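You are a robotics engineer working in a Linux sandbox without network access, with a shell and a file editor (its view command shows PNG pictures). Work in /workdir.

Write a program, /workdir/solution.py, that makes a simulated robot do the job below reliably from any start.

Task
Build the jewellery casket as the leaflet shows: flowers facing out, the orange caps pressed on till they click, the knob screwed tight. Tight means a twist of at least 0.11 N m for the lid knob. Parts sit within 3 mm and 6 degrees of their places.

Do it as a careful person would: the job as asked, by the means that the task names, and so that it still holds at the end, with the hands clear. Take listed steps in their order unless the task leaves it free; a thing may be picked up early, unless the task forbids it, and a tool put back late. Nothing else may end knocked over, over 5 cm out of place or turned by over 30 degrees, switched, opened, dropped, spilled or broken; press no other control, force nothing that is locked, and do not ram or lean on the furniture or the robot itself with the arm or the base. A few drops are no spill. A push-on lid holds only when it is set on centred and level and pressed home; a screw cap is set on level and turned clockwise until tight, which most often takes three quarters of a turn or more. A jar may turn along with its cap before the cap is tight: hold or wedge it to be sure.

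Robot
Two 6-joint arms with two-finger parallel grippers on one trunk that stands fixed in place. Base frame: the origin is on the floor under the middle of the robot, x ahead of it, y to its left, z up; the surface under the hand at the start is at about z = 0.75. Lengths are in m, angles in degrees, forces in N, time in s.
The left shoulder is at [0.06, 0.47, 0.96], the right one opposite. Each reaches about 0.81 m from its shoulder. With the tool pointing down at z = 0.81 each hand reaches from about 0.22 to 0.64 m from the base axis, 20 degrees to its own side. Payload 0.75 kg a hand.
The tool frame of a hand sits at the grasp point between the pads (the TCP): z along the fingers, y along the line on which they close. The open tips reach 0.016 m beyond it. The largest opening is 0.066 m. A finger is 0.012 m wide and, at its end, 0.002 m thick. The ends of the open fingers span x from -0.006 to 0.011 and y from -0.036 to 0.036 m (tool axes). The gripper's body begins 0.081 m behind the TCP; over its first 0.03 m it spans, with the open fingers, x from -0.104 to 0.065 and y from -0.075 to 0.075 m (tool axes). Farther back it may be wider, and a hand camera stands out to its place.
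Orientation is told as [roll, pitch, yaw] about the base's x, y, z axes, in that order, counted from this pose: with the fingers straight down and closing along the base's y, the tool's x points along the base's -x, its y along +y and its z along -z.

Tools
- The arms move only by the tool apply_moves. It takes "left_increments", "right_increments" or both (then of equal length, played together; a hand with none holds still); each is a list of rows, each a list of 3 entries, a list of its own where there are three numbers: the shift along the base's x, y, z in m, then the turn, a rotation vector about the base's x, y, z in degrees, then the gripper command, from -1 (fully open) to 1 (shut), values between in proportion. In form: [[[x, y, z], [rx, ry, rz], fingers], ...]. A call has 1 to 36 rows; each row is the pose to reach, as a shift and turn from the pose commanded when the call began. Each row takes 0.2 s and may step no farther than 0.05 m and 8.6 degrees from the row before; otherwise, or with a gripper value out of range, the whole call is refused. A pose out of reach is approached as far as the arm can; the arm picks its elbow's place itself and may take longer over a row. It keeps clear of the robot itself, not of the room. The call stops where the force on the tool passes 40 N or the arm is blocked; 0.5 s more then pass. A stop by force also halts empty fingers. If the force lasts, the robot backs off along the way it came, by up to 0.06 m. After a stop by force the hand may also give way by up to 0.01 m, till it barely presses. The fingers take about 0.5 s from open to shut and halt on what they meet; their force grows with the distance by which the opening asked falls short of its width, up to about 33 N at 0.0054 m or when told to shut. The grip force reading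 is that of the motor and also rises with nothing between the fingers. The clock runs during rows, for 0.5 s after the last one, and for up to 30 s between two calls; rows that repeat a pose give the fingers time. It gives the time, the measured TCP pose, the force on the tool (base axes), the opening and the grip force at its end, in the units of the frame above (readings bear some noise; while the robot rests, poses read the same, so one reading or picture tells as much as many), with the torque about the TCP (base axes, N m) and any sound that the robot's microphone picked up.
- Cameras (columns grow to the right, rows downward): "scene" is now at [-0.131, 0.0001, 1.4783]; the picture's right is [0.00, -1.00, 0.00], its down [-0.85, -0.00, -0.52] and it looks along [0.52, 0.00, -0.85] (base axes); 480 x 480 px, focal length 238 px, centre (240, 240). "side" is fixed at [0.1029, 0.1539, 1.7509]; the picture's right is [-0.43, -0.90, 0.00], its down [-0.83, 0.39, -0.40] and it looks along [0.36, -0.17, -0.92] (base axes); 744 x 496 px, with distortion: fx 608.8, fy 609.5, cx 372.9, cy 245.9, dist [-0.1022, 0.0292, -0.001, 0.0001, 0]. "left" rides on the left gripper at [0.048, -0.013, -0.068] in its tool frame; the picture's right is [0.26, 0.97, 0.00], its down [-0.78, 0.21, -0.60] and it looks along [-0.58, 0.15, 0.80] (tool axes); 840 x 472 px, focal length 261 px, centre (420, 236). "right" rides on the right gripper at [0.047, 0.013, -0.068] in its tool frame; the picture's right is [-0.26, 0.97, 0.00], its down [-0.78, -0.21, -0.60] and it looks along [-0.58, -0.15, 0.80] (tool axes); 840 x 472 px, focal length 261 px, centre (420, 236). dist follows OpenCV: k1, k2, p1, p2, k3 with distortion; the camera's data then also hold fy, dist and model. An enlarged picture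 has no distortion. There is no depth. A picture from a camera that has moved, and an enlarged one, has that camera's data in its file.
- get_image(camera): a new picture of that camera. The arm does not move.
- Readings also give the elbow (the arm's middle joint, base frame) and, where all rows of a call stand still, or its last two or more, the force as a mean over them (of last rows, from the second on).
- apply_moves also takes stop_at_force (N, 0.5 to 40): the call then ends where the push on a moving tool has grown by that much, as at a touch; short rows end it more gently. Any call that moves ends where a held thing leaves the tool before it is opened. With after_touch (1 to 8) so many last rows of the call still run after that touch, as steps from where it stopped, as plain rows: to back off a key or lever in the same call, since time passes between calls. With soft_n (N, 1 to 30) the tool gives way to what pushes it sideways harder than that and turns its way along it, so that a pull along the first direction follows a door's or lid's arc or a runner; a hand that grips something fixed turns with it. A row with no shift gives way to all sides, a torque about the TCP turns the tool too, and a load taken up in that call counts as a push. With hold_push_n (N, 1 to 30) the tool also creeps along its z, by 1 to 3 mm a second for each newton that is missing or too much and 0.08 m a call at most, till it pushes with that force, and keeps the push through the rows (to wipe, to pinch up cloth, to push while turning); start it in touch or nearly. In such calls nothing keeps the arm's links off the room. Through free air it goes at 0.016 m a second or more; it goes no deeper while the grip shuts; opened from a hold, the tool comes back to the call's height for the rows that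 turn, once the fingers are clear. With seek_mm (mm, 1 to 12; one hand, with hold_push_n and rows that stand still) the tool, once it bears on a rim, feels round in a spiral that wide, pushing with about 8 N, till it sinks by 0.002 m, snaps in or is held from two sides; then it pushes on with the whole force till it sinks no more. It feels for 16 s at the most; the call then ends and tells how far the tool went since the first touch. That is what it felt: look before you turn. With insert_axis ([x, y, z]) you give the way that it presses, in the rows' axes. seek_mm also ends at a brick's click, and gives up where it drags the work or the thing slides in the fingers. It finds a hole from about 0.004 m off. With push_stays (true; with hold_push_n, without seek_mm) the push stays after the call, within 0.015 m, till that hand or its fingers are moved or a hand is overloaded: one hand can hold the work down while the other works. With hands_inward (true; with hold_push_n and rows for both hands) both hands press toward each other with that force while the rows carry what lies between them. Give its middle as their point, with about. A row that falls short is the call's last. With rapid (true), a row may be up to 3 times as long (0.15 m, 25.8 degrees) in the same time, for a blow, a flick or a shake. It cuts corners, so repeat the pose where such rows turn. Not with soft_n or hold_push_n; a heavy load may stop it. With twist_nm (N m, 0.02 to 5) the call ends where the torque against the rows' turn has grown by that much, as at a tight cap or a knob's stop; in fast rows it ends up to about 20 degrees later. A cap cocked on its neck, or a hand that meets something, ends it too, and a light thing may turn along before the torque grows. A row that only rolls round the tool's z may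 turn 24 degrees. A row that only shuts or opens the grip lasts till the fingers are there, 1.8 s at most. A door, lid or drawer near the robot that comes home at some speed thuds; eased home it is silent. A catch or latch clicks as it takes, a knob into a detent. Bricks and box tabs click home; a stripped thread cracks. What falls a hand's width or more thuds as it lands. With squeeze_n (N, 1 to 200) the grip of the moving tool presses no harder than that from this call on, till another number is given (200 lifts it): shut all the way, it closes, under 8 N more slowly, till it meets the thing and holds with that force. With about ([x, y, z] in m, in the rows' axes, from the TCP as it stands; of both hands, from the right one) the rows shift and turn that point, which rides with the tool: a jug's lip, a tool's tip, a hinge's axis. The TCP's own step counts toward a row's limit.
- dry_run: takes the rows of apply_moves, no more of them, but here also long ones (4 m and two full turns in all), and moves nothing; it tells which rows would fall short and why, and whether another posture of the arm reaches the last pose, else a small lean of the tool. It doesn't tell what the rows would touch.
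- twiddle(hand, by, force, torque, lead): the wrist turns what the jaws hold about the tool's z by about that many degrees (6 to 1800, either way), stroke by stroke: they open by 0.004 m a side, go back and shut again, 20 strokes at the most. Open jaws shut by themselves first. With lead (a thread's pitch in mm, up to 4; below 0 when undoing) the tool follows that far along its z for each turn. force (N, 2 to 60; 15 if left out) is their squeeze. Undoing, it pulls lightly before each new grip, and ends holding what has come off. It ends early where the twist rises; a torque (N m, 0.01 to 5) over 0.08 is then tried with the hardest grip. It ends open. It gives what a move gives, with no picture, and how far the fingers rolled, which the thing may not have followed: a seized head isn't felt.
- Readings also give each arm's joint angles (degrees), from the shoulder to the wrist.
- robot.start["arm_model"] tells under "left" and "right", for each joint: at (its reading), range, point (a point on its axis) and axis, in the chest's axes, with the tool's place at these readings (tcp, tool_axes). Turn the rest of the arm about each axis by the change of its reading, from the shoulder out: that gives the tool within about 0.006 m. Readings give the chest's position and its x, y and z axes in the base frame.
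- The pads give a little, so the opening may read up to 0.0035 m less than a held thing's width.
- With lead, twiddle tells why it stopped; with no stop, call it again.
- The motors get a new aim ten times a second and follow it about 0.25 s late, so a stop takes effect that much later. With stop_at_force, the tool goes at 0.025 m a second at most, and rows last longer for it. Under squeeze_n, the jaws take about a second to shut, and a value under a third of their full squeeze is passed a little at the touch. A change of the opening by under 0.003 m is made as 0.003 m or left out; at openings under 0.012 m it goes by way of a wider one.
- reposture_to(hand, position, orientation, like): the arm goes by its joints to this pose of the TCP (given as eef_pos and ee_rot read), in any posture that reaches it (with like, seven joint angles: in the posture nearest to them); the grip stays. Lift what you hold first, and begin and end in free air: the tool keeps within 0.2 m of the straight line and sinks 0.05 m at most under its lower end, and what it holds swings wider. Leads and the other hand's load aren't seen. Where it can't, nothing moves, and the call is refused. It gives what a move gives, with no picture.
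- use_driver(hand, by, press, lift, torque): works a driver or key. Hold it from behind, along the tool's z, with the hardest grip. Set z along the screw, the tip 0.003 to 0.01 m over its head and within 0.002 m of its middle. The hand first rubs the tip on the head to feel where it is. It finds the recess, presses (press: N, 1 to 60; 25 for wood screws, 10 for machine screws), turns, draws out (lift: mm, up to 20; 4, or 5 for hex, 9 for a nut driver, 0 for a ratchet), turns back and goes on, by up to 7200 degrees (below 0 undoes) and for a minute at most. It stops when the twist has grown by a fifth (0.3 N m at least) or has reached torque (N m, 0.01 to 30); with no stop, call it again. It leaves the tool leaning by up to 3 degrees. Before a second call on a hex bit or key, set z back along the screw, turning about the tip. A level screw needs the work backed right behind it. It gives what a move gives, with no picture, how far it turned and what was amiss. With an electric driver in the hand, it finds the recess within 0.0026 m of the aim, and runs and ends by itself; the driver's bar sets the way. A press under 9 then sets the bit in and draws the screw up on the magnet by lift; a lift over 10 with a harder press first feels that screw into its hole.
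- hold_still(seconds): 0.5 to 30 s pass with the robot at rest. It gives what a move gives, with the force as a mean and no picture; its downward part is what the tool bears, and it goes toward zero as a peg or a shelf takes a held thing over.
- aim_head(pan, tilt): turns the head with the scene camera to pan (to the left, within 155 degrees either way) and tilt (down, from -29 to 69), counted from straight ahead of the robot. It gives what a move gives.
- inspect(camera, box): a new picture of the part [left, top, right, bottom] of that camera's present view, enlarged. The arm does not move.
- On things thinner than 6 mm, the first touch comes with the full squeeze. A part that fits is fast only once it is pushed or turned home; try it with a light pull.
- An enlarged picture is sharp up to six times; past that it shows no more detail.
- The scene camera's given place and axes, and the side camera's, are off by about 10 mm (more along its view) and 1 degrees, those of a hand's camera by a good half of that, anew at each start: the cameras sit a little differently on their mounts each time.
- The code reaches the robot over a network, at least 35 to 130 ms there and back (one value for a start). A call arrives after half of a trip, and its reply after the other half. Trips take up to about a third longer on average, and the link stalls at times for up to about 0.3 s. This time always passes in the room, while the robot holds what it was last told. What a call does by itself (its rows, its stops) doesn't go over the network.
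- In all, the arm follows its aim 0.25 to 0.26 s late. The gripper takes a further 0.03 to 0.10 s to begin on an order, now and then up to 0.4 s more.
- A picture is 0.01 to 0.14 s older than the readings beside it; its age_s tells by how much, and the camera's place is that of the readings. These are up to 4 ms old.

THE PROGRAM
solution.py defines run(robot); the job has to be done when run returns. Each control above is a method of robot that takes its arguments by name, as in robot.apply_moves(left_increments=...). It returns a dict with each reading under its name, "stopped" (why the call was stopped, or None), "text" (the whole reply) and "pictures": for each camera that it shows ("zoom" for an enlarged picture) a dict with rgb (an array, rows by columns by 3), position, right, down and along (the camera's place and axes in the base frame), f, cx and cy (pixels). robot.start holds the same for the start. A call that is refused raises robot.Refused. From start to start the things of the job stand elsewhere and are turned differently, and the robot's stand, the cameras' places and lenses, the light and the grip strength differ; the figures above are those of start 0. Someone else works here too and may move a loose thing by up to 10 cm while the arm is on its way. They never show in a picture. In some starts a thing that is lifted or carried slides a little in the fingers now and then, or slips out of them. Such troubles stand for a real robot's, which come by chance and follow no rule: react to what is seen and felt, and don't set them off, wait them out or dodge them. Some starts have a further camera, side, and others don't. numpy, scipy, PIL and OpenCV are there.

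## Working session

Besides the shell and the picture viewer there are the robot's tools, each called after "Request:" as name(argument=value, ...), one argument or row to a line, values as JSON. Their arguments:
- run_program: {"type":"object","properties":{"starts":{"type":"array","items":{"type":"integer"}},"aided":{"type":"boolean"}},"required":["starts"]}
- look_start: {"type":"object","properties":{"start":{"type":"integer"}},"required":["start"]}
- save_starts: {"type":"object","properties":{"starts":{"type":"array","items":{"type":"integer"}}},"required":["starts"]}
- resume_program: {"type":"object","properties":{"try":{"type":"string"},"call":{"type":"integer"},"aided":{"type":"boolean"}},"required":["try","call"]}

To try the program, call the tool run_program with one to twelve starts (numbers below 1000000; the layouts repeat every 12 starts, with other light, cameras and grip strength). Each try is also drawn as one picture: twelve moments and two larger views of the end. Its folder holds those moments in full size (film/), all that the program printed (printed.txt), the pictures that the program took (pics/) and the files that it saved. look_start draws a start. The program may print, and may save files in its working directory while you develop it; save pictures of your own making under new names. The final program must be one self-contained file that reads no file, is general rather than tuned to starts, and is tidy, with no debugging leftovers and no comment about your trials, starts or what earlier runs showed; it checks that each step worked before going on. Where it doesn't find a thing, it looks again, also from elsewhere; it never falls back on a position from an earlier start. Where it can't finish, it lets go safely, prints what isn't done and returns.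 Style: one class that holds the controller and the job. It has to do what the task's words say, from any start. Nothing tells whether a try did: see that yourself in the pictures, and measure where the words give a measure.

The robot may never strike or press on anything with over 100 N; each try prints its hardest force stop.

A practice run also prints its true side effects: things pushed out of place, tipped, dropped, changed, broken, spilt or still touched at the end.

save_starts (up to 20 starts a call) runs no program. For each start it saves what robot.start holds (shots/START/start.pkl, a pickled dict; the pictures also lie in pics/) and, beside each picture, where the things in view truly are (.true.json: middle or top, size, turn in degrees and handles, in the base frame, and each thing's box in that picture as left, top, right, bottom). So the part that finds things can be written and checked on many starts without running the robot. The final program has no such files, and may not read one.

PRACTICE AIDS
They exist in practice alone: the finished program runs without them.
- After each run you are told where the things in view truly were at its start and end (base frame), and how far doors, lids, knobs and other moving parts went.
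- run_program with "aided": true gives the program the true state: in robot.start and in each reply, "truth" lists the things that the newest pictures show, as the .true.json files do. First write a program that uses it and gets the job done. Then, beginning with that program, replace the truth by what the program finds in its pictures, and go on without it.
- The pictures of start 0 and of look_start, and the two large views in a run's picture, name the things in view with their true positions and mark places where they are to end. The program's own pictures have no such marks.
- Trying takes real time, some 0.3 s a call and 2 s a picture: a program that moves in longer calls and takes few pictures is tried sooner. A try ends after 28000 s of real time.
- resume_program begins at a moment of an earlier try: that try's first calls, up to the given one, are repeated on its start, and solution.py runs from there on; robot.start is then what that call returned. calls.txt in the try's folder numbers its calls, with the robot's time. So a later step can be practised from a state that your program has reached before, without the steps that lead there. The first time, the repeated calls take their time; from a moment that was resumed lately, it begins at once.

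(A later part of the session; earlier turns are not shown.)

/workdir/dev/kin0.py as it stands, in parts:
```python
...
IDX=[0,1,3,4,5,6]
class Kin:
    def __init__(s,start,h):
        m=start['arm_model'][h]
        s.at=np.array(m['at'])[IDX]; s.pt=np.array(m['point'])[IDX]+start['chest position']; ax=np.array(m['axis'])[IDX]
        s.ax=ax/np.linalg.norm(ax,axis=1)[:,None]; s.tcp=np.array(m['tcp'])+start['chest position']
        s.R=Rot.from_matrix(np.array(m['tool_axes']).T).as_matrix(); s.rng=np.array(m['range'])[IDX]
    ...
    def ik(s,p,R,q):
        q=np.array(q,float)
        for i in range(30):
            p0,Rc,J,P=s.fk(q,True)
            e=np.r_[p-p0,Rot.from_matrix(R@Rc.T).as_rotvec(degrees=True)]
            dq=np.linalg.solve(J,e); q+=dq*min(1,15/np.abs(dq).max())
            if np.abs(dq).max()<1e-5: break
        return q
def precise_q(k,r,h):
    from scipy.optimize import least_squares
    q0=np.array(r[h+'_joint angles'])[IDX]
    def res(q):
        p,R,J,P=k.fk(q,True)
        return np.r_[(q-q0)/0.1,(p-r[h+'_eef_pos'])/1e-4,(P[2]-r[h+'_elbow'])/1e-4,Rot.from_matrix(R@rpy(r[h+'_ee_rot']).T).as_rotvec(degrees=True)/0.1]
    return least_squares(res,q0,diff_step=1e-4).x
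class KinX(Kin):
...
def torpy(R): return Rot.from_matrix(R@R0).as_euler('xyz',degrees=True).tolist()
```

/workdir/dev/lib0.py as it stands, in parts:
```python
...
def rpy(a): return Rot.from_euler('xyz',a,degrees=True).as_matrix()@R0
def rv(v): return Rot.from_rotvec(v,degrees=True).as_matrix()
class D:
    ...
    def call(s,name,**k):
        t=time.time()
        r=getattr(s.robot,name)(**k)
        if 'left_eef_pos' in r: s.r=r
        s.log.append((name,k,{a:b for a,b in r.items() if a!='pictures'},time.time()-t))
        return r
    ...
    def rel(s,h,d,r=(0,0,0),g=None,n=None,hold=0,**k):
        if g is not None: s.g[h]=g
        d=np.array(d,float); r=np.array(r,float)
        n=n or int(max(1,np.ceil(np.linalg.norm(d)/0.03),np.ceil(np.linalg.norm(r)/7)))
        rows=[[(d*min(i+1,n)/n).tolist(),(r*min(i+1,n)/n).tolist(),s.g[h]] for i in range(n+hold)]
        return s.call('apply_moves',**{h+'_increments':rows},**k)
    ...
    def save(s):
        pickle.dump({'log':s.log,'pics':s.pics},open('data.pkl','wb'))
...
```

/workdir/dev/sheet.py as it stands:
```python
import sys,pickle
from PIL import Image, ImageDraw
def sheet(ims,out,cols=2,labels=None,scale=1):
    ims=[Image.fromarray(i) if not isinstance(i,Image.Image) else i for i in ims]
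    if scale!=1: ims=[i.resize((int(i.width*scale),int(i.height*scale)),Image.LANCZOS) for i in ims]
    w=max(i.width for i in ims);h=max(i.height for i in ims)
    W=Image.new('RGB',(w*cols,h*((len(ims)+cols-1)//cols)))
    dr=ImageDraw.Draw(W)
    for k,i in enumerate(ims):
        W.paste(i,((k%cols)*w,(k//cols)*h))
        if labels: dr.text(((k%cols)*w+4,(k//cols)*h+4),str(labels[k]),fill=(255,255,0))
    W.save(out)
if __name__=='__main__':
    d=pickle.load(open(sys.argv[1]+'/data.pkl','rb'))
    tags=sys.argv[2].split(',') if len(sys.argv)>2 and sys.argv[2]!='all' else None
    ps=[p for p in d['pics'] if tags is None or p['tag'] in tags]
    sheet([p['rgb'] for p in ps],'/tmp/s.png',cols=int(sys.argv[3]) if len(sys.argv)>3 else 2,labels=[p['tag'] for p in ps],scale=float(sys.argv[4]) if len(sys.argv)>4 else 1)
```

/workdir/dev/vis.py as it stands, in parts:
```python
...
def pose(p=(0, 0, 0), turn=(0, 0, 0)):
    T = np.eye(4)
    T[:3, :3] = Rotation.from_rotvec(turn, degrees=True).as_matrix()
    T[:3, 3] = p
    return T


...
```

```bash
cd /workdir; cat runs/008_start5/log.txt; head -60 runs/008_start7/log.txt; python3 dev/sheet.py runs/008_start7 all 3 1.2
```

```text
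profile (1, 1, 0.5, 0)
0 [-0.09 -0.17 -0.64 -0.08  0.29 -0.18] [-2.6   0.9  -4.9   0.3   0.48  0.17]
1 [-0.07 -0.14 -0.27 -0.22  0.01 -0.17] [-2.    0.   -2.6   0.1   0.48  0.17]
2 [-0.11 -0.19 -0.11 -0.22 -0.1  -0.13] [-2.   -0.5  -2.3   0.1   0.48  0.07]
3 [-0.16 -0.13 -0.39 -0.13  0.07  0.11] [-2.7  -0.1  -3.2   0.2   0.39 -0.2 ]
4 [-0.07 -0.25 -0.12 -0.19 -0.17  0.19] [-2.    0.   -2.9   0.2   0.48 -0.23]
5 [-0.1  -0.1  -0.46 -0.1   0.07  0.03] [-2.56  0.6  -3.31  0.25  0.43 -0.08]
6 [-0.16 -0.17 -0.19 -0.01 -0.06 -0.1 ] [-2.14 -0.18 -2.65  0.26  0.36 -0.07]
7 [-0.22 -0.16 -0.08  0.13 -0.06 -0.46] [-1.87 -0.65 -2.03  0.28  0.28  0.17]
8 [-0.09 -0.29 -0.17 -0.05  0.04  0.01] [-1.52  0.01 -3.5   0.24  0.35 -0.07]
9 [-0.16 -0.21 -0.06 -0.1  -0.3  -0.08] [-2.52 -0.4  -2.33  0.27  0.53 -0.11]
10 [-0.11 -0.15 -0.02  0.06 -0.2   0.01] [-1.39  0.01 -1.65  0.27  0.25 -0.19]
11 [-0.17 -0.28 -0.07 -0.14 -0.09  0.04] [-2.13 -0.81 -2.95  0.18  0.42 -0.18]
12 [-0.16 -0.07 -0.44 -0.17  0.16  0.11] [-2.68 -0.26 -2.9   0.12  0.34 -0.17]
13 [-0.12 -0.12 -0.41 -0.25  0.31  0.13] [-2.01 -0.51 -3.04 -0.02  0.27 -0.09]
profile (1, 1, 0.4, 0.1, 0, 0)
0 [-0.11 -0.46 -0.08  0.08  0.01 -0.14] [-1.3   0.1  -4.7   0.4   0.39 -0.  ]
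1 [-0.13 -0.28 -0.15 -0.25 -0.18  0.17] [-2.7  -0.4  -3.3   0.2   0.58 -0.25]
2 [-0.12 -0.31 -0.04  0.06 -0.23  0.12] [-1.8   0.2  -3.2   0.4   0.39 -0.3 ]
3 [-0.08 -0.48  0.06  0.09 -0.11 -0.14] [-0.9   0.1  -4.2   0.4   0.39 -0.  ]
4 [-0.07 -0.29 -0.05 -0.01 -0.15  0.  ] [-1.4   0.2  -3.    0.3   0.39 -0.1 ]
5 [-0.22 -0.4  -0.13 -0.02  0.02 -0.17] [-2.35 -0.75 -4.41  0.33  0.45 -0.05]
6 [-0.12 -0.29 -0.28  0.11  0.09  0.05] [-1.7   0.49 -4.19  0.4   0.28 -0.19]
7 [-0.01 -0.17 -0.37 -0.27  0.04 -0.11] [-2.05  0.54 -3.38  0.13  0.57  0.2 ]
8 [-0.1  -0.18 -0.25 -0.2  -0.04 -0.23] [-2.26 -0.07 -2.88  0.16  0.54  0.18]
9 [-0.14 -0.29 -0.28 -0.1   0.2  -0.01] [-1.91 -0.36 -4.07  0.19  0.34 -0.05]
10 [-0.12 -0.36 -0.24  0.09  0.06 -0.27] [-1.74  0.45 -4.62  0.42  0.42  0.13]
11 [-0.19 -0.27 -0.26  0.05  0.04 -0.2 ] [-2.3  -0.12 -3.91  0.36  0.39 -0.01]
12 [-0.1  -0.5   0.11 -0.04 -0.15 -0.02] [-1.25 -0.42 -4.1   0.32  0.45 -0.11]
13 [-0.13 -0.16 -0.25 -0.06 -0.06  0.08] [-2.26  0.07 -2.78  0.25  0.37 -0.21]
goal [ 0.26 -0.02 -0.1   0.04 -0.06  0.34]
  [ 0.01 -0.14  0.28  0.18  0.    0.17] [ 1.39 -0.31  0.13  0.04 -0.27 -0.22] [ 0.01 -1.72 -0.23  0.16  0.    0.1 ]
  [ 0.    0.09 -0.23 -0.24 -0.03 -0.16] [-1.31  0.19 -0.27 -0.06  0.31  0.23] [ 0.01 -1.66 -0.37  0.02  0.    0.01]
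  [ 0.02  0.1  -0.04 -0.03 -0.01  0.2 ] [-0.01  0.09  0.73 -0.06 -0.07 -0.17] [ 0.01 -1.6  -0.39 -0.    0.    0.13]
  [ 0.04  0.08 -0.01  0.04 -0.09 -0.49] [0.09 0.49 0.63 0.04 0.12 0.48] [ 0.01 -1.55 -0.39  0.12 -0.17 -0.16]
  [0.01 0.02 0.31 0.08 0.02 0.18] [ 1.49 -0.81  1.83 -0.17 -0.36 -0.19] [ 0.01 -1.54 -0.04  0.12 -0.16 -0.05]
  [ 0.01  0.03 -0.01 -0.06  0.02 -0.08] [-0.01 -0.11  0.23 -0.06  0.02  0.11] [ 0.01 -1.54 -0.05  0.09 -0.16 -0.1 ]
goal [ 0.01  0.   -0.11  0.14 -0.31  0.27]
  [ 0.02  0.04 -0.13 -0.2   0.12  0.06] [-0.33 -0.17 -0.12 -0.16  0.07  0.06] [ 0.01 -1.54 -0.12 -0.03 -0.08 -0.06]
  [ 0.03  0.05  0.04  0.3  -0.16 -0.02] [ 0.47  1.03  0.38  0.24 -0.12 -0.09] [ 0.01 -1.54 -0.1   0.15 -0.18 -0.07]
  [ 0.02  0.05  0.   -0.14  0.38  0.2 ] [ 1.07 -0.97  0.78 -0.36 -0.31 -0.04] [ 0.01 -1.54 -0.1   0.06  0.05  0.21]
  [ 0.05  0.03  0.04 -0.02 -0.53 -0.32] [-1.03  1.13  0.28  0.24  0.46  0.25] [ 0.01 -1.52 -0.1   0.05 -0.27  0.01]
  [ 0.03  0.03 -0.02  0.09  0.37  0.2 ] [ 1.37 -0.27  0.28 -0.16 -0.41 -0.11] [ 0.01 -1.52 -0.3   0.19 -0.04  0.13]
  [ 0.01  0.05 -0.05  0.07  0.01 -0.49] [0.07 0.33 0.18 0.04 0.07 0.46] [ 0.01 -1.52 -0.3   0.24 -0.04 -0.16]
goal [ 0.23 -0.23 -0.37  0.19  0.76 -0.4 ]
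  [-0.   -0.2   0.16 -0.07 -0.37  0.16] [-0.76  0.18 -1.07  0.19  0.32 -0.21] [ 0.01 -1.64 -0.2   0.19 -0.26 -0.07]
  [ 0.02 -0.16  0.08 -0.02  0.09 -0.12] [ 0.54 -0.22 -0.97 -0.01  0.04  0.17] [ 0.01 -1.74 -0.15  0.18 -0.21 -0.14]
  [ 0.01  0.03 -0.27 -0.04 -0.09  0.2 ] [-1.26  1.08 -1.27  0.19  0.23 -0.19] [ 0.01 -1.72 -0.32  0.18 -0.26 -0.02]
  [ 0.01  0.11  0.17  0.01  0.23 -0.22] [ 1.54 -1.02  2.13 -0.32 -0.35  0.27] [ 0.01 -1.13 -0.21  0.18 -0.12 -0.15]
  [ 0.06  0.03 -0.33 -0.08  0.09  0.27] [-0.76  1.08 -1.47  0.09  0.13 -0.16] [ 0.01 -1.11 -0.41  0.05 -0.07  0.01]
  [ 0.01 -0.03 -0.06 -0.06 -0.12  0.27] [-0.66  0.38 -0.67  0.09  0.13 -0.26] [ 0.01 -1.69 -0.45  0.01 -0.14  0.18]
goal [-0.19  0.09 -0.13 -0.15 -0.1   0.21]
  [-0.06  0.1  -0.03  0.29  0.32 -0.58] [ 1.   -0.33  0.77 -0.03 -0.33  0.47] [-0.02 -1.63 -0.47  0.18  0.05 -0.17]
  [ 0.05  0.05  0.11 -0.05 -0.2   0.45] [ 0.1   0.17  0.97 -0.03 -0.04 -0.41] [ 0.   -1.6  -0.22  0.15 -0.07  0.1 ]
  [ 0.02  0.05  0.1   0.35 -0.03 -0.25] [ 1.1   0.67  0.77  0.17 -0.24  0.14] [ 0.   -1.6  -0.16  0.36 -0.09 -0.05]
  [ 0.05  0.13 -0.38 -0.39  0.18  0.5 ] [-1.2   0.17 -0.53 -0.23  0.15 -0.27] [ 0.   -1.01 -0.39  0.13  0.16  0.25]
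  [ 0.07 -0.16  0.07  0.19 -0.31 -0.57] [ 0.    1.37 -1.33  0.37  0.34  0.48] [ 0.   -1.1  -0.35  0.24 -0.02 -0.09]
  [ 0.05 -0.18  0.15 -0.27 -0.09  0.39] [ 0.   -0.53 -0.63 -0.13  0.15 -0.27] [ 0.03 -1.21  0.07  0.08 -0.08  0.14]
goal [-0.06  0.04 -0.03 -0.25 -0.1  -0.38]
  [ 0.1   0.02 -0.14  0.08  0.12  0.02] [ 0.62  1.03 -0.54  0.06 -0.07  0.08] [ 0.09 -1.21 -0.16  0.13 -0.    0.16]
  [-0.03 -0.02 -0.04 -0.22 -0.15 -0.06] [-1.18 -0.27 -0.34 -0.03  0.32  0.07] [ 0.07 -1.21 -0.18  0.   -0.1  -0.04]
  [ 0.    0.07 -0.09  0.17  0.14  0.26] [ 0.42  0.43  0.06  0.06 -0.26 -0.27] [ 0.07 -0.62 -0.37  0.1  -0.01  0.11]
  [ 0.03 -0.72  0.08 -0.31 -0.14 -0.04] [-1.18  0.03 -6.04  0.27  0.8   0.14] [ 0.07 -1.05 -0.33 -0.08 -0.1   0.09]
  [-0.05 -0.74  0.15  0.45 -0.1  -0.2 ] [ 0.02  1.13 -6.34  0.77  0.31 -0.03] [-0.07 -1.49  0.08  0.19 -0.16 -0.16]
  [ 0.01 -0.34 -0.21 -0.26 -0.    0.29] [-1.58  0.43 -4.14  0.17  0.51 -0.18] [ 0.06 -1.7  -0.04  0.03 -0.16  0.02]
goal [ 0.   -0.17 -0.16  0.44 -0.02 -0.02]
  [ 0.01 -0.13  0.09  0.08 -0.28  0.  ] [-0.39  0.59 -0.86  0.24  0.2  -0.09] [ 0.06 -1.77  0.01  0.08 -0.44  0.02]
  [-0.03 -0.01 -0.14  0.13  0.29 -0.03] [ 0.31  0.09 -0.86  0.03 -0.18  0.02] [ 0.06 -1.78 -0.07  0.31 -0.27  0.02]
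  [ 0.02 -0.06 -0.08 -0.28  0.09  0.02] [-0.49 -0.41 -0.76 -0.16  0.21  0.11] [ 0.06 -1.78 -0.12  0.14 -0.22  0.2 ]
  [ 0.02  0.04  0.1   0.05 -0.15 -0.1 ] [0.21 0.19 0.74 0.04 0.01 0.07] [ 0.06 -1.76 -0.06  0.17 -0.31 -0.03]
  [-0.02  0.11 -0.39  0.02  0.64  0.25] [ 0.31 -0.11 -0.86 -0.17 -0.37 -0.12] [ 0.06 -1.18 -0.3   0.18  0.08  0.12]
  [ 0.03 -0.06 -0.05 -0.17 -0.16 -0.32] [-0.79  0.29 -0.76  0.04  0.4   0.36] [ 0.2  -1.21 -0.32 -0.01 -0.02 -0.07]
profile (1, 0)
0 [-0.29 -0.24 -0.73 -0.26  0.56  0.26] [-3.8  -0.9  -5.5   0.1   0.39 -0.3 ]
1 [-0.34 -0.27 -0.56  0.    0.38 -0.15] [-3.5  -0.8  -5.1   0.3   0.39 -0.1 ]
2 [-0.16 -0.28 -0.7  -0.18 -0.13  0.14] [-5.    1.2  -6.    0.5   0.97 -0.25]
3 [-0.29 -0.23 -0.7  -0.01  0.5  -0.18] [-3.5  -0.3  -5.5   0.3   0.39 -0.  ]
4 [-0.34 -0.28 -0.6  -0.08 -0.11 -0.1 ] [-5.3  -0.1  -5.5   0.5   0.87 -0.23]
5 [-0.55 -0.14 -0.39 -0.01 -0.14 -0.47] [-5.39 -2.03 -3.31  0.38  0.66 -0.13]
6 [-0.52 -0.15 -0.33 -0.19 -0.06 -0.41] [-4.96 -2.56 -2.92  0.17  0.64 -0.06]
7 [-0.43 -0.27 -0.19 -0.03 -0.07 -0.53] [-3.77 -1.95 -3.31  0.28  0.58  0.08]
8 [-0.43 -0.25 -0.5   0.01 -0.25 -0.39] [-5.62 -0.58 -4.8   0.56  0.91 -0.11]
9 [-0.37 -0.53  0.03  0.11 -0.17 -0.16] [-2.85 -1.61 -4.56  0.45  0.54 -0.3 ]
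10 [-0.25 -0.64  0.28 -0.14 -0.35 -0.43] [-2.07 -1.8  -4.07  0.29  0.78  0.14]
11 [ 0.01 -0.8   1.04 -0.02 -1.02  0.13] [ 0.75 -1.03 -1.78  0.33  0.64 -0.34]
12 [-0.05 -0.69  0.25 -0.02 -0.36  0.14] [-1.   -0.07 -4.71  0.41  0.64 -0.25]
13 [-0.   -0.38  0.6  -0.15 -0.73 -0.06] [-0.13 -0.84 -0.24  0.11  0.52 -0.05]
goal [ 0.13 -0.16  0.14 -0.01 -0.37 -0.13]
  [ 0.12 -0.15  0.06  0.1  -0.33  0.11] [-0.07  1.55 -1.2   0.29  0.27 -0.1 ] [ 0.07 -1.19 -0.37  0.14 -0.2   0.07]
  [-0.03 -0.22  0.15 -0.04 -0.16 -0.26] [-0.27 -0.35 -1.1   0.09  0.27  0.2 ] [ 0.06 -2.4   0.05  0.12 -0.3  -0.09]
  [-0.05  0.57 -0.32 -0.13  0.57  0.29] [ 0.43 -0.95  3.5  -0.52 -0.68 -0.15] [ 0.06 -2.06 -0.14 -0.01  0.05  0.09]
  [ 0.    0.63 -0.3   0.04  0.12  0.04] [-0.27  0.45  3.8  -0.22 -0.4  -0.03] [ 0.06 -0.6  -0.33  0.01  0.12  0.11]
  [-0.07 -0.59  0.14  0.21 -0.35 -0.45] [-1.17  0.65 -4.6   0.59  0.66  0.2 ] [-0.09 -0.96 -0.24  0.19 -0.09 -0.33]
  [-0.05 -0.65  0.21 -0.18 -0.37  0.45] [-1.47 -0.35 -4.5   0.3   0.66 -0.5 ] [-0.12 -2.43  0.21  0.08 -0.32 -0.06]
goal [ 0.01  0.04 -0.15 -0.33  0.06 -0.19]
  [ 0.07  0.05 -0.1  -0.05  0.01  0.  ] [-0.07  0.56 -0.07 -0.01  0.06  0.09] [ 0.01 -2.43  0.15  0.05 -0.31 -0.06]
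  [-0.03  0.11 -0.16  0.    0.1  -0.02] [-0.47  0.06  0.13 -0.01 -0.04  0.01] [-0.01 -1.85 -0.27  0.05 -0.14 -0.06]
  [-0.07  0.08 -0.05  0.06  0.09 -0.01] [-0.17 -0.34  0.43 -0.02 -0.13 -0.06] [-0.01 -1.8  -0.3   0.16 -0.08 -0.06]
  [-0.06  0.13 -0.03 -0.04 -0.15  0.03] [-0.87 -0.24  0.93 -0.01  0.06 -0.11] [-0.04 -1.72 -0.32  0.14 -0.17 -0.06]
  [-0.03  0.14 -0.06 -0.08  0.44  0.09] [ 0.93 -1.04  1.13 -0.32 -0.42  0.01] [-0.06 -1.64 -0.32  0.14  0.09  0.13]
  [-0.02  0.15 -0.08  0.03  0.   -0.15] [-0.27  0.06  0.83 -0.01 -0.04  0.11] [-0.06 -1.55 -0.37  0.16  0.09  0.04]
goal [ 0.04  0.11 -0.25  0.08  0.37 -0.12]
  [-0.01  0.09 -0.11  0.08  0.02 -0.09] [-0.25  0.42  0.16  0.06 -0.02  0.05] [-0.06 -1.49 -0.43  0.21  0.1  -0.01]
  [-0.02  0.06  0.05  0.08 -0.15  0.07] [-0.15  0.12  0.66  0.06 -0.02 -0.15] [-0.06 -1.46 -0.41  0.25 -0.12  0.03]
  [ 0.03  0.01  0.19  0.01 -0.16 -0.07] [ 0.55 -0.18  1.06 -0.04 -0.02  0.05] [-0.06 -1.45 -0.16  0.26 -0.21 -0.01]
  [ 0.04 -0.01  0.11 -0.07  0.05  0.1 ] [ 0.75 -0.38  0.56 -0.14 -0.11 -0.02] [-0.06 -1.45 -0.09  0.13 -0.18  0.05]
  [ 0.07  0.02 -0.01 -0.11  0.11 -0.12] [ 0.55  0.02  0.26 -0.14 -0.02  0.25] [-0.06 -1.45 -0.1   0.07  0.12 -0.02]
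  [ 0.03  0.01 -0.    0.08 -0.01 -0.06] [ 0.25  0.42 -0.04  0.06 -0.02  0.05] [-0.04 -1.45 -0.1   0.11  0.12 -0.05]
goal [-0.12  0.11  0.04  0.27 -0.1  -0.59]
  [-0.05  0.15 -0.16  0.06  0.15  0.3 ] [-0.31 -0.05  0.45 -0.03 -0.22 -0.33] [-0.07 -1.36 -0.38  0.15  0.21  0.12]
  [ 0.02  0.1  -0.11 -0.02 -0.18 -0.37] [-0.81  0.65  0.25  0.08  0.26  0.35] [-0.06 -1.3  -0.44  0.13  0.1  -0.1 ]
  [ 0.01  0.09 -0.    0.05 -0.18 -0.05] [-0.31  0.45  0.65  0.08  0.07 -0.  ] [-0.06 -1.25 -0.44  0.26 -0.   -0.12]
  [ 0.03  0.06 -0.02 -0.07 -0.12  0.14] [-0.31  0.25  0.45 -0.02  0.07 -0.1 ] [-0.06 -1.21 -0.44  0.22 -0.08  0.14]
  [ 0.01  0.04 -0.04 -0.11  0.3   0.05] [ 0.69 -0.65  0.35 -0.23 -0.22  0.07] [-0.06 -1.18 -0.44  0.15  0.11  0.17]
  [ 0.05  0.08 -0.04 -0.14 -0.01 -0.09] [-0.01  0.05  0.55 -0.12  0.07  0.2 ] [-0.06 -1.18 -0.44  0.07  0.1  -0.07]
goal [-0.02 -0.07  0.12  0.06 -0.49 -0.48]
  [-0.06 -0.09  0.01  0.1  -0.07  0.36] [-0.46  0.02 -0.78  0.15 -0.02 -0.46] [-0.06 -1.24 -0.44  0.13  0.06  0.15]
  [-0.04 -0.07 -0.04  0.05  0.11 -0.46] [-0.06 -0.18 -0.78  0.05  0.08  0.41] [-0.08 -1.28 -0.44  0.15  0.13 -0.13]
  [-0.01 -0.03 -0.1  -0.11  0.3   0.44] [ 0.24 -0.48 -0.58 -0.16 -0.2  -0.31] [-0.08 -1.3  -0.64 -0.02  0.55  0.14]
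  [-0.02  0.01 -0.1   0.25 -0.22 -0.16] [-0.86  1.22 -0.68  0.35  0.17 -0.01] [-0.08 -1.3  -0.7   0.13  0.42  0.04]
  [-0.05 -0.01  0.13  0.01 -0.02  0.08] [ 0.24 -0.68  0.62 -0.06 -0.11 -0.14] [-0.08 -1.3  -0.62  0.14  0.4   0.09]
  [-0.01  0.01 -0.07 -0.04  0.13 -0.11] [-0.06 -0.18 -0.18 -0.05 -0.01  0.14] [-0.08 -1.3  -0.67  0.14  0.61  0.02]
goal [ 0.13  0.1  -0.1  -0.    0.13  0.19]
  [ 0.17  0.07  0.07 -0.07 -0.58  0.03] [-0.56  1.58  0.82  0.14  0.41  0.03] [ 0.01 -1.25 -0.62  0.02  0.26  0.04]
  [ 0.11  0.08  0.07  0.08 -0.56 -0.01] [-0.56  1.58  0.82  0.24  0.31 -0.04] [ 0.08 -1.2  -0.58  0.07 -0.08  0.04]
  [-0.1   0.05  0.1   0.09 -0.11 -0.02] [-0.26 -0.62  0.82  0.03 -0.07 -0.14] [ 0.02 -1.18 -0.52  0.12 -0.14  0.04]
  [-0.08 -0.02  0.17  0.1   0.13 -0.1 ] [ 0.84 -1.02  0.72 -0.07 -0.26  0.01] [-0.03 -1.75 -0.09  0.18 -0.06 -0.16]
  [ 0.12  0.05 -0.43 -0.33  0.26  0.53] [-0.86  0.88 -1.48 -0.16  0.13 -0.19] [ 0.05 -1.17 -0.35 -0.02  0.33  0.16]
  [-0.07  0.05 -0.32  0.17 -0.12  0.05] [-1.86  1.18 -1.38  0.34  0.21 -0.22] [ 0.01 -1.14 -0.54  0.08  0.26  0.19]
```

View /tmp/s.png

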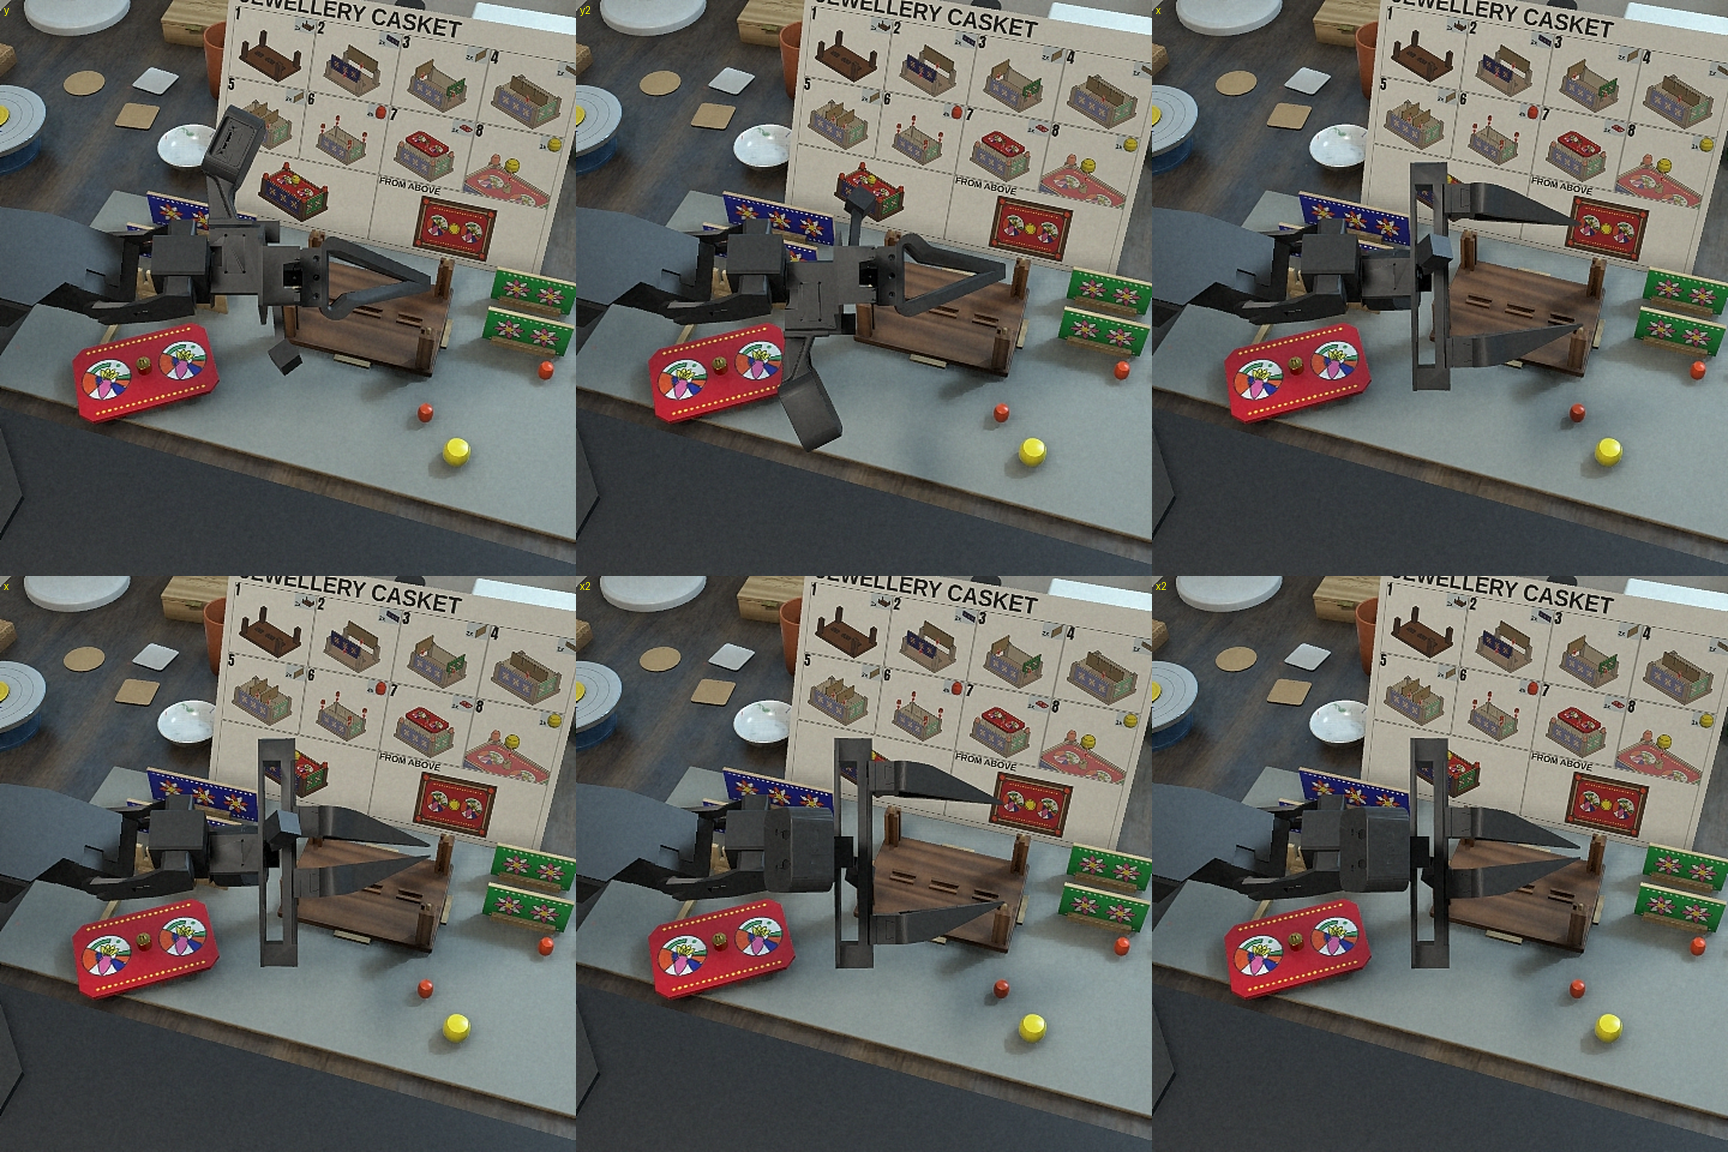

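```bash
cd /workdir
cat > solution.py <<'EOF'
import sys, os
sys.path.insert(0,'/workdir/dev')
from kin0 import *
np.set_printoptions(precision=2,suppress=True,linewidth=200)
def run(robot):
    d=D(robot); rng=np.random.default_rng(1)
    F=[np.array(t['centre']) for t in robot.start['truth'] if t['name']=='casket frame'][0]; F[2]=0.758
    st=dict(robot.start); st['chest position']=np.array([0,0,0.96])
    K={h:KinX(st,h) for h in ('left','right')}
    def to(h,p,R):
        try: return d.call('reposture_to',hand=h,position=list(map(float,p)),orientation=torpy(R))
        except robot.Refused as e: d.p('refused',h,p,e)
    to('right',[0.27,-0.4,0.98],rpy([0,0,0]))
    h='left'; k=K[h]
    p=F+[0.0,0.0,0.2]; R=rv([-15,0,0])@rpy([0,0,-90]); r=to(h,p,R)
    q=k.ik(p,R,np.array(r[h+'_joint angles'])[IDX])
    def rep(tag):
        q1=k.ik(*d.pose(h),q); p1,R1=d.pose(h)
        d.p(tag,(p1-p)*1e3,Rot.from_matrix(R1@R.T).as_rotvec(degrees=True).round(1),q1-q)
    d.rel(h,[0,0,-0.02],n=4); rep('down20')
    if F[1]<0.12:
        for i in range(6): d.rel(h,[0,0,0],n=1); rep('zero')
        for i in range(3): d.rel(h,[0,0,0],n=10); rep('zero10')
        for i in range(25): d.rel(h,[0,0,-0.0003],n=1); rep('z.3')
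        for i in range(25): d.rel(h,[0.0003,0,0],n=1); rep('x.3')
    else:
        for i in range(10): d.rel(h,[0,0,-0.003],n=1); rep('z3/1')
        for i in range(10): d.rel(h,[0,0,-0.003],n=10); rep('z3/10')
        d.rel(h,[0,0,0.08],n=4); d.rel(h,[0,0,-0.02],n=4); rep('up')
        for i in range(8): d.rel(h,[0,0,-0.008],n=1); rep('z8/1')
    d.save()
EOF
```

```text
(no output)
```

Request:
run_program(
  starts=[5,7],
  aided=true,
)

```text
start 5: the program ran to its end; ended at 56 s after 62 calls; force stops 0; side effects: none; picture: runs/009_start5/film.png
truly, at the start (base frame, m): long painted panel middle [0.506, 0.325, 0.783], turned -90.0 degrees; long painted panel middle [0.451, 0.325, 0.783], turned -90.0 degrees; short painted panel middle [0.506, -0.075, 0.783], turned -90.0 degrees; short painted panel middle [0.446, -0.075, 0.783], turned -90.0 degrees; long divider middle [0.396, 0.325, 0.779], turned -90.0 degrees; short divider middle [0.506, -0.2, 0.779], turned -90.0 degrees; short divider middle [0.446, -0.2, 0.779], turned -90.0 degrees; painted lid middle [0.308, 0.304, 0.78], turned -105.0 degrees; corner cap middle [0.301, -0.224, 0.767], turned 123.0 degrees; corner cap middle [0.398, -0.124, 0.767], turned 71.0 degrees; corner cap middle [0.334, 0.013, 0.767], turned -95.0 degrees; corner cap middle [0.357, -0.025, 0.767], turned 34.0 degrees; lid knob middle [0.348, -0.088, 0.769], turned -174.0 degrees; grey project board middle [0.391, 0.1, 0.759], turned -90.0 degrees; casket frame middle [0.436, 0.1, 0.792], turned -90.0 degrees; casket leaflet middle [0.64, 0.13, 0.874], turned -90.0 degrees
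truly, at the end (base frame, m): long painted panel middle [0.506, 0.325, 0.783], turned -90.0 degrees; long painted panel middle [0.451, 0.325, 0.783], turned -90.0 degrees; short painted panel middle [0.506, -0.075, 0.783], turned -90.0 degrees; short painted panel middle [0.446, -0.075, 0.783], turned -90.0 degrees; long divider middle [0.396, 0.325, 0.779], turned -90.0 degrees; short divider middle [0.506, -0.2, 0.779], turned -90.0 degrees; short divider middle [0.446, -0.2, 0.779], turned -90.0 degrees; painted lid middle [0.308, 0.304, 0.78], turned -105.0 degrees; corner cap middle [0.301, -0.224, 0.767], turned 123.0 degrees; corner cap middle [0.398, -0.124, 0.767], turned 71.0 degrees; corner cap middle [0.334, 0.013, 0.767], turned -95.0 degrees; corner cap middle [0.357, -0.025, 0.767], turned 34.0 degrees; lid knob middle [0.348, -0.088, 0.769], turned -174.0 degrees; casket frame middle [0.436, 0.1, 0.792], turned -90.0 degrees; grey project board middle [0.391, 0.1, 0.759], turned -90.0 degrees; casket leaflet middle [0.64, 0.13, 0.874], turned -90.0 degrees

start 7: the program ran to its end; ended at 49 s after 33 calls; force stops 0; side effects: none; picture: runs/009_start7/film.png
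truly, at the start (base frame, m): long painted panel middle [0.506, 0.375, 0.783], turned -90.0 degrees; long painted panel middle [0.451, 0.375, 0.783], turned -90.0 degrees; short painted panel middle [0.506, -0.025, 0.783], turned -90.0 degrees; short painted panel middle [0.446, -0.025, 0.783], turned -90.0 degrees; long divider middle [0.396, 0.375, 0.779], turned -90.0 degrees; short divider middle [0.506, -0.15, 0.779], turned -90.0 degrees; short divider middle [0.446, -0.15, 0.779], turned -90.0 degrees; painted lid middle [0.289, 0.354, 0.78], turned -56.0 degrees; corner cap middle [0.324, -0.182, 0.767], turned -95.0 degrees; corner cap middle [0.395, -0.2, 0.767], turned -118.0 degrees; corner cap middle [0.326, 0.06, 0.767], turned 23.0 degrees; corner cap middle [0.414, -0.053, 0.767], turned 73.0 degrees; lid knob middle [0.289, 0.021, 0.769], turned -177.0 degrees; casket frame middle [0.436, 0.15, 0.792], turned -90.0 degrees; grey project board middle [0.391, 0.15, 0.759], turned -90.0 degrees; blue paint jar lid middle [0.625, -0.125, 0.785], turned -80.0 degrees
truly, at the end (base frame, m): long painted panel middle [0.506, 0.375, 0.783], turned -90.0 degrees; long painted panel middle [0.451, 0.375, 0.783], turned -90.0 degrees; short painted panel middle [0.506, -0.025, 0.783], turned -90.0 degrees; short painted panel middle [0.446, -0.025, 0.783], turned -90.0 degrees; long divider middle [0.396, 0.375, 0.779], turned -90.0 degrees; short divider middle [0.506, -0.15, 0.779], turned -90.0 degrees; short divider middle [0.446, -0.15, 0.779], turned -90.0 degrees; painted lid middle [0.289, 0.354, 0.78], turned -56.0 degrees; corner cap middle [0.324, -0.182, 0.767], turned -95.0 degrees; corner cap middle [0.395, -0.2, 0.767], turned -118.0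 degrees; corner cap middle [0.326, 0.06, 0.767], turned 23.0 degrees; corner cap middle [0.414, -0.053, 0.767], turned 73.0 degrees; lid knob middle [0.289, 0.021, 0.769], turned -177.0 degrees; casket frame middle [0.436, 0.15, 0.792], turned -90.0 degrees; grey project board middle [0.391, 0.15, 0.759], turned -90.0 degrees; casket leaflet middle [0.64, 0.18, 0.874], turned -90.0 degrees
```

```bash
cd /workdir; cat runs/009_start5/log.txt runs/009_start7/log.txt
```

```text
down20 [ -1.    0.3 -22.9] [ 0.6  0.3 -0.2] [ 0.14  1.12  2.47 -0.06 -2.92 -0.64]
zero [ -1.2   0.4 -23.6] [ 0.6  0.3 -0.3] [ 0.14  1.12  2.61 -0.03 -3.03 -0.77]
zero [ -1.2   0.5 -23.8] [ 0.6  0.3 -0.2] [ 0.14  1.1   2.68 -0.05 -3.1  -0.68]
zero [ -1.2   0.6 -24.1] [ 0.6  0.4 -0.2] [ 0.11  1.16  2.64  0.03 -3.04 -0.75]
zero [ -1.1   0.8 -24.2] [ 0.6  0.4 -0.2] [ 0.08  1.15  2.67  0.03 -3.06 -0.78]
zero [ -1.2   0.9 -24.5] [ 0.7  0.4 -0.2] [ 0.11  1.18  2.67 -0.06 -3.03 -0.72]
zero [ -1.2   1.  -24.7] [ 0.7  0.4 -0.2] [ 0.1   1.17  2.72 -0.05 -3.06 -0.74]
zero10 [ -1.3   1.1 -25.3] [ 0.7  0.5 -0.2] [ 0.07  1.23  2.75  0.02 -3.06 -0.81]
zero10 [ -1.3   1.3 -25.8] [ 0.7  0.5 -0.1] [ 0.06  1.21  2.87  0.02 -3.18 -0.74]
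zero10 [ -1.1   1.6 -26.5] [ 0.8  0.6 -0.2] [ 0.02  1.33  2.79  0.01 -3.07 -0.78]
z.3 [ -1.1   1.6 -26.6] [ 0.8  0.6 -0.2] [ 0.02  1.33  2.8   0.01 -3.09 -0.79]
z.3 [ -1.1   1.6 -26.8] [ 0.8  0.6 -0.2] [ 0.02  1.34  2.83  0.01 -3.12 -0.79]
z.3 [ -1.1   1.6 -26.9] [ 0.8  0.6 -0.2] [ 0.02  1.35  2.84  0.01 -3.14 -0.8 ]
z.3 [ -1.2   1.4 -26.9] [ 0.8  0.6 -0.2] [ 0.05  1.36  2.82  0.01 -3.14 -0.77]
z.3 [ -0.8   1.1 -27. ] [ 0.7  0.5 -0.1] [ 0.04  1.37  2.84  0.03 -3.3  -0.79]
z.3 [ -0.9   1.1 -27.2] [ 0.7  0.5 -0.1] [ 0.05  1.36  2.89  0.03 -3.35 -0.79]
z.3 [ -0.9   1.1 -27.4] [ 0.7  0.5 -0.1] [ 0.05  1.37  2.91  0.04 -3.38 -0.8 ]
z.3 [ -1.1   1.2 -27.8] [ 0.7  0.5 -0.1] [ 0.05  1.35  3.03  0.04 -3.47 -0.82]
z.3 [ -1.2   1.2 -28. ] [ 0.7  0.6 -0.2] [ 0.04  1.39  2.99  0.11 -3.39 -0.86]
z.3 [ -1.1   1.1 -28.2] [ 0.7  0.5 -0. ] [ 0.07  1.36  3.08  0.03 -3.56 -0.71]
z.3 [ -1.1   1.1 -28.3] [ 0.7  0.6 -0.1] [ 0.04  1.42  3.    0.1  -3.45 -0.76]
z.3 [ -0.9   1.1 -28.5] [ 0.7  0.6 -0.1] [ 0.03  1.47  2.97  0.1  -3.46 -0.78]
z.3 [ -0.8   1.  -28.9] [ 0.7  0.5 -0.1] [ 0.05  1.47  3.03  0.05 -3.6  -0.85]
z.3 [ -1.    1.1 -29.2] [ 0.7  0.5 -0.2] [ 0.05  1.46  3.12  0.08 -3.65 -0.97]
z.3 [ -1.    1.2 -29.6] [ 0.7  0.5 -0.2] [ 0.04  1.46  3.19  0.08 -3.72 -0.99]
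z.3 [ -1.    1.3 -29.8] [ 0.7  0.5 -0.1] [ 0.04  1.44  3.26  0.07 -3.79 -0.91]
z.3 [ -1.    1.3 -30. ] [ 0.7  0.5 -0.1] [ 0.04  1.45  3.28  0.07 -3.82 -0.91]
z.3 [ -1.    1.3 -30.2] [ 0.8  0.5 -0.1] [ 0.07  1.5   3.22 -0.02 -3.75 -0.85]
z.3 [ -0.5   1.  -30.3] [ 0.7  0.4 -0.1] [ 0.05  1.53  3.21  0.01 -3.91 -0.87]
z.3 [ -0.6   0.9 -30.9] [ 0.7  0.4 -0.1] [ 0.07  1.56  3.28  0.01 -4.01 -0.88]
z.3 [ -0.7   1.  -31.1] [ 0.7  0.4 -0.1] [ 0.07  1.54  3.35  0.02 -4.06 -0.89]
z.3 [ -0.7   1.  -31.3] [ 0.7  0.5 -0.1] [ 0.04  1.6   3.28  0.09 -3.97 -0.94]
z.3 [ -0.7   1.  -31.2] [ 0.7  0.4 -0.1] [ 0.07  1.54  3.36  0.02 -4.07 -0.9 ]
z.3 [ -0.7   1.  -31.4] [ 0.7  0.5 -0.1] [ 0.04  1.61  3.29  0.09 -3.98 -0.95]
z.3 [ -0.4   1.  -31.9] [ 0.7  0.4 -0.2] [ 0.04  1.64  3.34  0.05 -4.12 -1.04]
x.3 [ -0.4   1.1 -32.2] [ 0.7  0.4 -0.2] [ 0.03  1.64  3.4   0.05 -4.17 -1.07]
x.3 [ -0.5   1.2 -32.4] [ 0.7  0.4 -0.2] [ 0.03  1.62  3.47  0.06 -4.22 -1.08]
x.3 [ -0.5   1.5 -32.8] [ 0.7  0.5 -0.2] [-0.02  1.66  3.49  0.13 -4.19 -1.17]
x.3 [ -0.7   1.3 -33.9] [ 0.8  0.5 -0.1] [ 0.05  1.73  3.56  0.03 -4.3  -1.  ]
x.3 [ -0.7   1.3 -33.9] [ 0.8  0.5 -0.1] [ 0.05  1.73  3.56  0.03 -4.3  -1.  ]
x.3 [ -0.6   1.3 -34. ] [ 0.8  0.5 -0.1] [ 0.04  1.75  3.54  0.04 -4.31 -1.01]
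x.3 [  0.    1.5 -34. ] [ 0.8  0.5 -0.2] [-0.03  1.84  3.4   0.06 -4.22 -1.17]
x.3 [  0.1   1.5 -33.9] [ 0.8  0.5 -0.1] [-0.03  1.83  3.39  0.04 -4.22 -1.06]
x.3 [  0.2   1.5 -33.9] [ 0.8  0.5 -0.1] [-0.04  1.85  3.36  0.04 -4.21 -1.07]
x.3 [  0.3   1.6 -35. ] [ 0.8  0.6 -0.2] [-0.08  1.96  3.39  0.12 -4.25 -1.16]
x.3 [  0.4   1.6 -35. ] [ 0.8  0.6 -0.2] [-0.09  1.98  3.36  0.12 -4.24 -1.17]
x.3 [  0.6   1.5 -34.9] [ 0.8  0.6 -0.2] [-0.1   2.02  3.27  0.12 -4.19 -1.16]
x.3 [  0.7   1.5 -35.1] [ 0.8  0.6 -0.2] [-0.1   2.04  3.27  0.12 -4.21 -1.18]
x.3 [  0.7   1.4 -35.1] [ 0.8  0.6 -0.2] [-0.09  2.06  3.25  0.12 -4.21 -1.17]
x.3 [  1.9   1.4 -35.3] [ 0.8  0.6 -0.2] [-0.18  2.26  2.94  0.12 -4.09 -1.23]
x.3 [  2.    1.4 -35.2] [ 0.8  0.6 -0.2] [-0.19  2.27  2.91  0.12 -4.06 -1.24]
x.3 [  2.2   1.8 -35.2] [ 0.8  0.6 -0.2] [-0.24  2.24  2.94  0.13 -4.06 -1.29]
x.3 [  2.4   1.8 -34.8] [ 0.8  0.6 -0.2] [-0.26  2.26  2.84  0.13 -3.98 -1.29]
x.3 [  2.6   1.5 -34.7] [ 0.8  0.6 -0.2] [-0.24  2.32  2.71  0.12 -3.91 -1.26]
x.3 [  2.7   1.4 -34.7] [ 0.8  0.6 -0.2] [-0.24  2.35  2.66  0.12 -3.89 -1.25]
x.3 [  3.7   1.1 -34.6] [ 0.8  0.6 -0.2] [-0.29  2.55  2.31  0.11 -3.73 -1.27]
x.3 [  3.8   1.1 -34.6] [ 0.8  0.6 -0.2] [-0.3   2.56  2.28  0.11 -3.72 -1.27]
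x.3 [  4.    1.1 -34.5] [ 0.8  0.6 -0.2] [-0.31  2.59  2.22  0.11 -3.68 -1.28]
x.3 [  4.4   1.3 -34.4] [ 0.8  0.6 -0.3] [-0.37  2.64  2.12  0.13 -3.6  -1.42]
x.3 [  4.6   1.1 -34.4] [ 0.8  0.6 -0.3] [-0.36  2.7   2.02  0.12 -3.55 -1.41]
down20 [ -1.4   0.7 -20.9] [0.5 0.3 0. ] [ 0.13  1.03  2.39 -0.01 -2.87 -0.48]
z3/1 [ -0.7   0.4 -24.5] [0.4 0.3 0. ] [ 0.08  1.34  2.63  0.15 -3.44 -0.71]
z3/1 [ -0.9   0.6 -28.3] [ 0.4  0.3 -0.1] [ 0.07  1.51  3.11  0.23 -4.05 -0.99]
z3/1 [ -1.3   1.  -30.5] [ 0.4  0.3 -0.1] [ 0.05  1.53  3.51  0.28 -4.46 -1.11]
z3/1 [ -1.    0.7 -33.4] [ 0.4  0.2 -0.1] [ 0.09  1.73  3.77  0.26 -5.   -1.17]
z3/1 [ -1.4   1.  -37.3] [ 0.4  0.2 -0.1] [ 0.09  1.88  4.32  0.34 -5.68 -1.35]
z3/1 [ -1.4   1.  -40.1] [0.4 0.3 0. ] [ 0.07  2.09  4.54  0.44 -6.03 -1.4 ]
z3/1 [ -1.8   1.1 -43.5] [ 0.4  0.3 -0.1] [ 0.08  2.25  4.96  0.52 -6.58 -1.65]
z3/1 [ -2.    1.3 -46.1] [ 0.4  0.3 -0.2] [ 0.07  2.39  5.27  0.59 -6.98 -1.88]
z3/1 [ -1.9   1.3 -49.2] [ 0.4  0.2 -0.2] [ 0.09  2.56  5.62  0.59 -7.58 -1.97]
z3/1 [ -1.8   1.4 -52.3] [ 0.4  0.3 -0.1] [ 0.05  2.82  5.83  0.7  -7.96 -2.06]
z3/10 [ -1.8   1.3 -55. ] [ 0.5  0.4 -0.2] [ 0.06  3.11  5.88  0.72 -8.14 -2.22]
z3/10 [ -1.5   1.3 -58.8] [ 0.5  0.4 -0. ] [ 0.05  3.4   6.19  0.77 -8.76 -2.18]
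z3/10 [ -1.5   1.3 -61.9] [0.5 0.5 0.1] [ 0.03  3.66  6.39  0.88 -9.14 -2.26]
z3/10 [ -1.7   1.1 -64.6] [ 0.5  0.5 -0.1] [ 0.06  3.88  6.58  0.96 -9.5  -2.56]
z3/10 [ -1.3   1.  -68.1] [ 0.5  0.5 -0.1] [ 0.04  4.22  6.75  1.03 -9.98 -2.72]
z3/10 [ -1.2   1.1 -70.1] [0.4 0.3 0. ] [  0.04   4.23   7.15   1.07 -10.64  -2.72]
z3/10 [ -1.6   1.3 -73.8] [ 0.5  0.4 -0. ] [  0.06   4.52   7.42   1.1  -11.05  -2.84]
z3/10 [ -1.7   1.7 -76.6] [ 0.5  0.5 -0. ] [  0.     4.74   7.64   1.24 -11.37  -3.05]
z3/10 [ -1.4   1.3 -78.8] [ 0.4  0.3 -0.2] [  0.02   4.9    7.85   1.31 -11.91  -3.34]
z3/10 [ -1.2   1.5 -82.1] [ 0.4  0.4 -0.1] [ -0.03   5.22   8.01   1.43 -12.3   -3.46]
up [ -0.5   0.7 -33. ] [ 1.2  1.3 -0.1] [ 0.06  2.6   2.15  0.03 -2.95 -0.74]
z8/1 [ -1.4   1.3 -38.7] [ 1.   1.1 -0.1] [ 0.05  2.57  3.38  0.23 -4.39 -1.09]
z8/1 [ -0.8   1.1 -42.4] [0.7 0.7 0. ] [ 0.02  2.61  4.11  0.38 -5.63 -1.34]
z8/1 [  0.2   0.3 -44.8] [0.5 0.3 0. ] [ 0.06  2.74  4.41  0.4  -6.48 -1.51]
z8/1 [ -0.4   0.8 -52. ] [ 0.4  0.3 -0.1] [ 0.01  3.06  5.36  0.68 -7.74 -2.04]
z8/1 [ -0.9   1.3 -60.3] [0.4 0.3 0. ] [ 0.    3.52  6.32  0.85 -9.13 -2.33]
z8/1 [ -1.1   1.4 -68.5] [0.4 0.3 0. ] [  0.     4.09   7.06   1.04 -10.4   -2.69]
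z8/1 [ -1.3   1.5 -76.8] [0.4 0.3 0. ] [  0.01   4.71   7.75   1.24 -11.68  -3.07]
z8/1 [ -0.2   0.5 -84.9] [ 0.4  0.3 -0.1] [  0.02   5.64   7.87   1.42 -12.68  -3.46]
```

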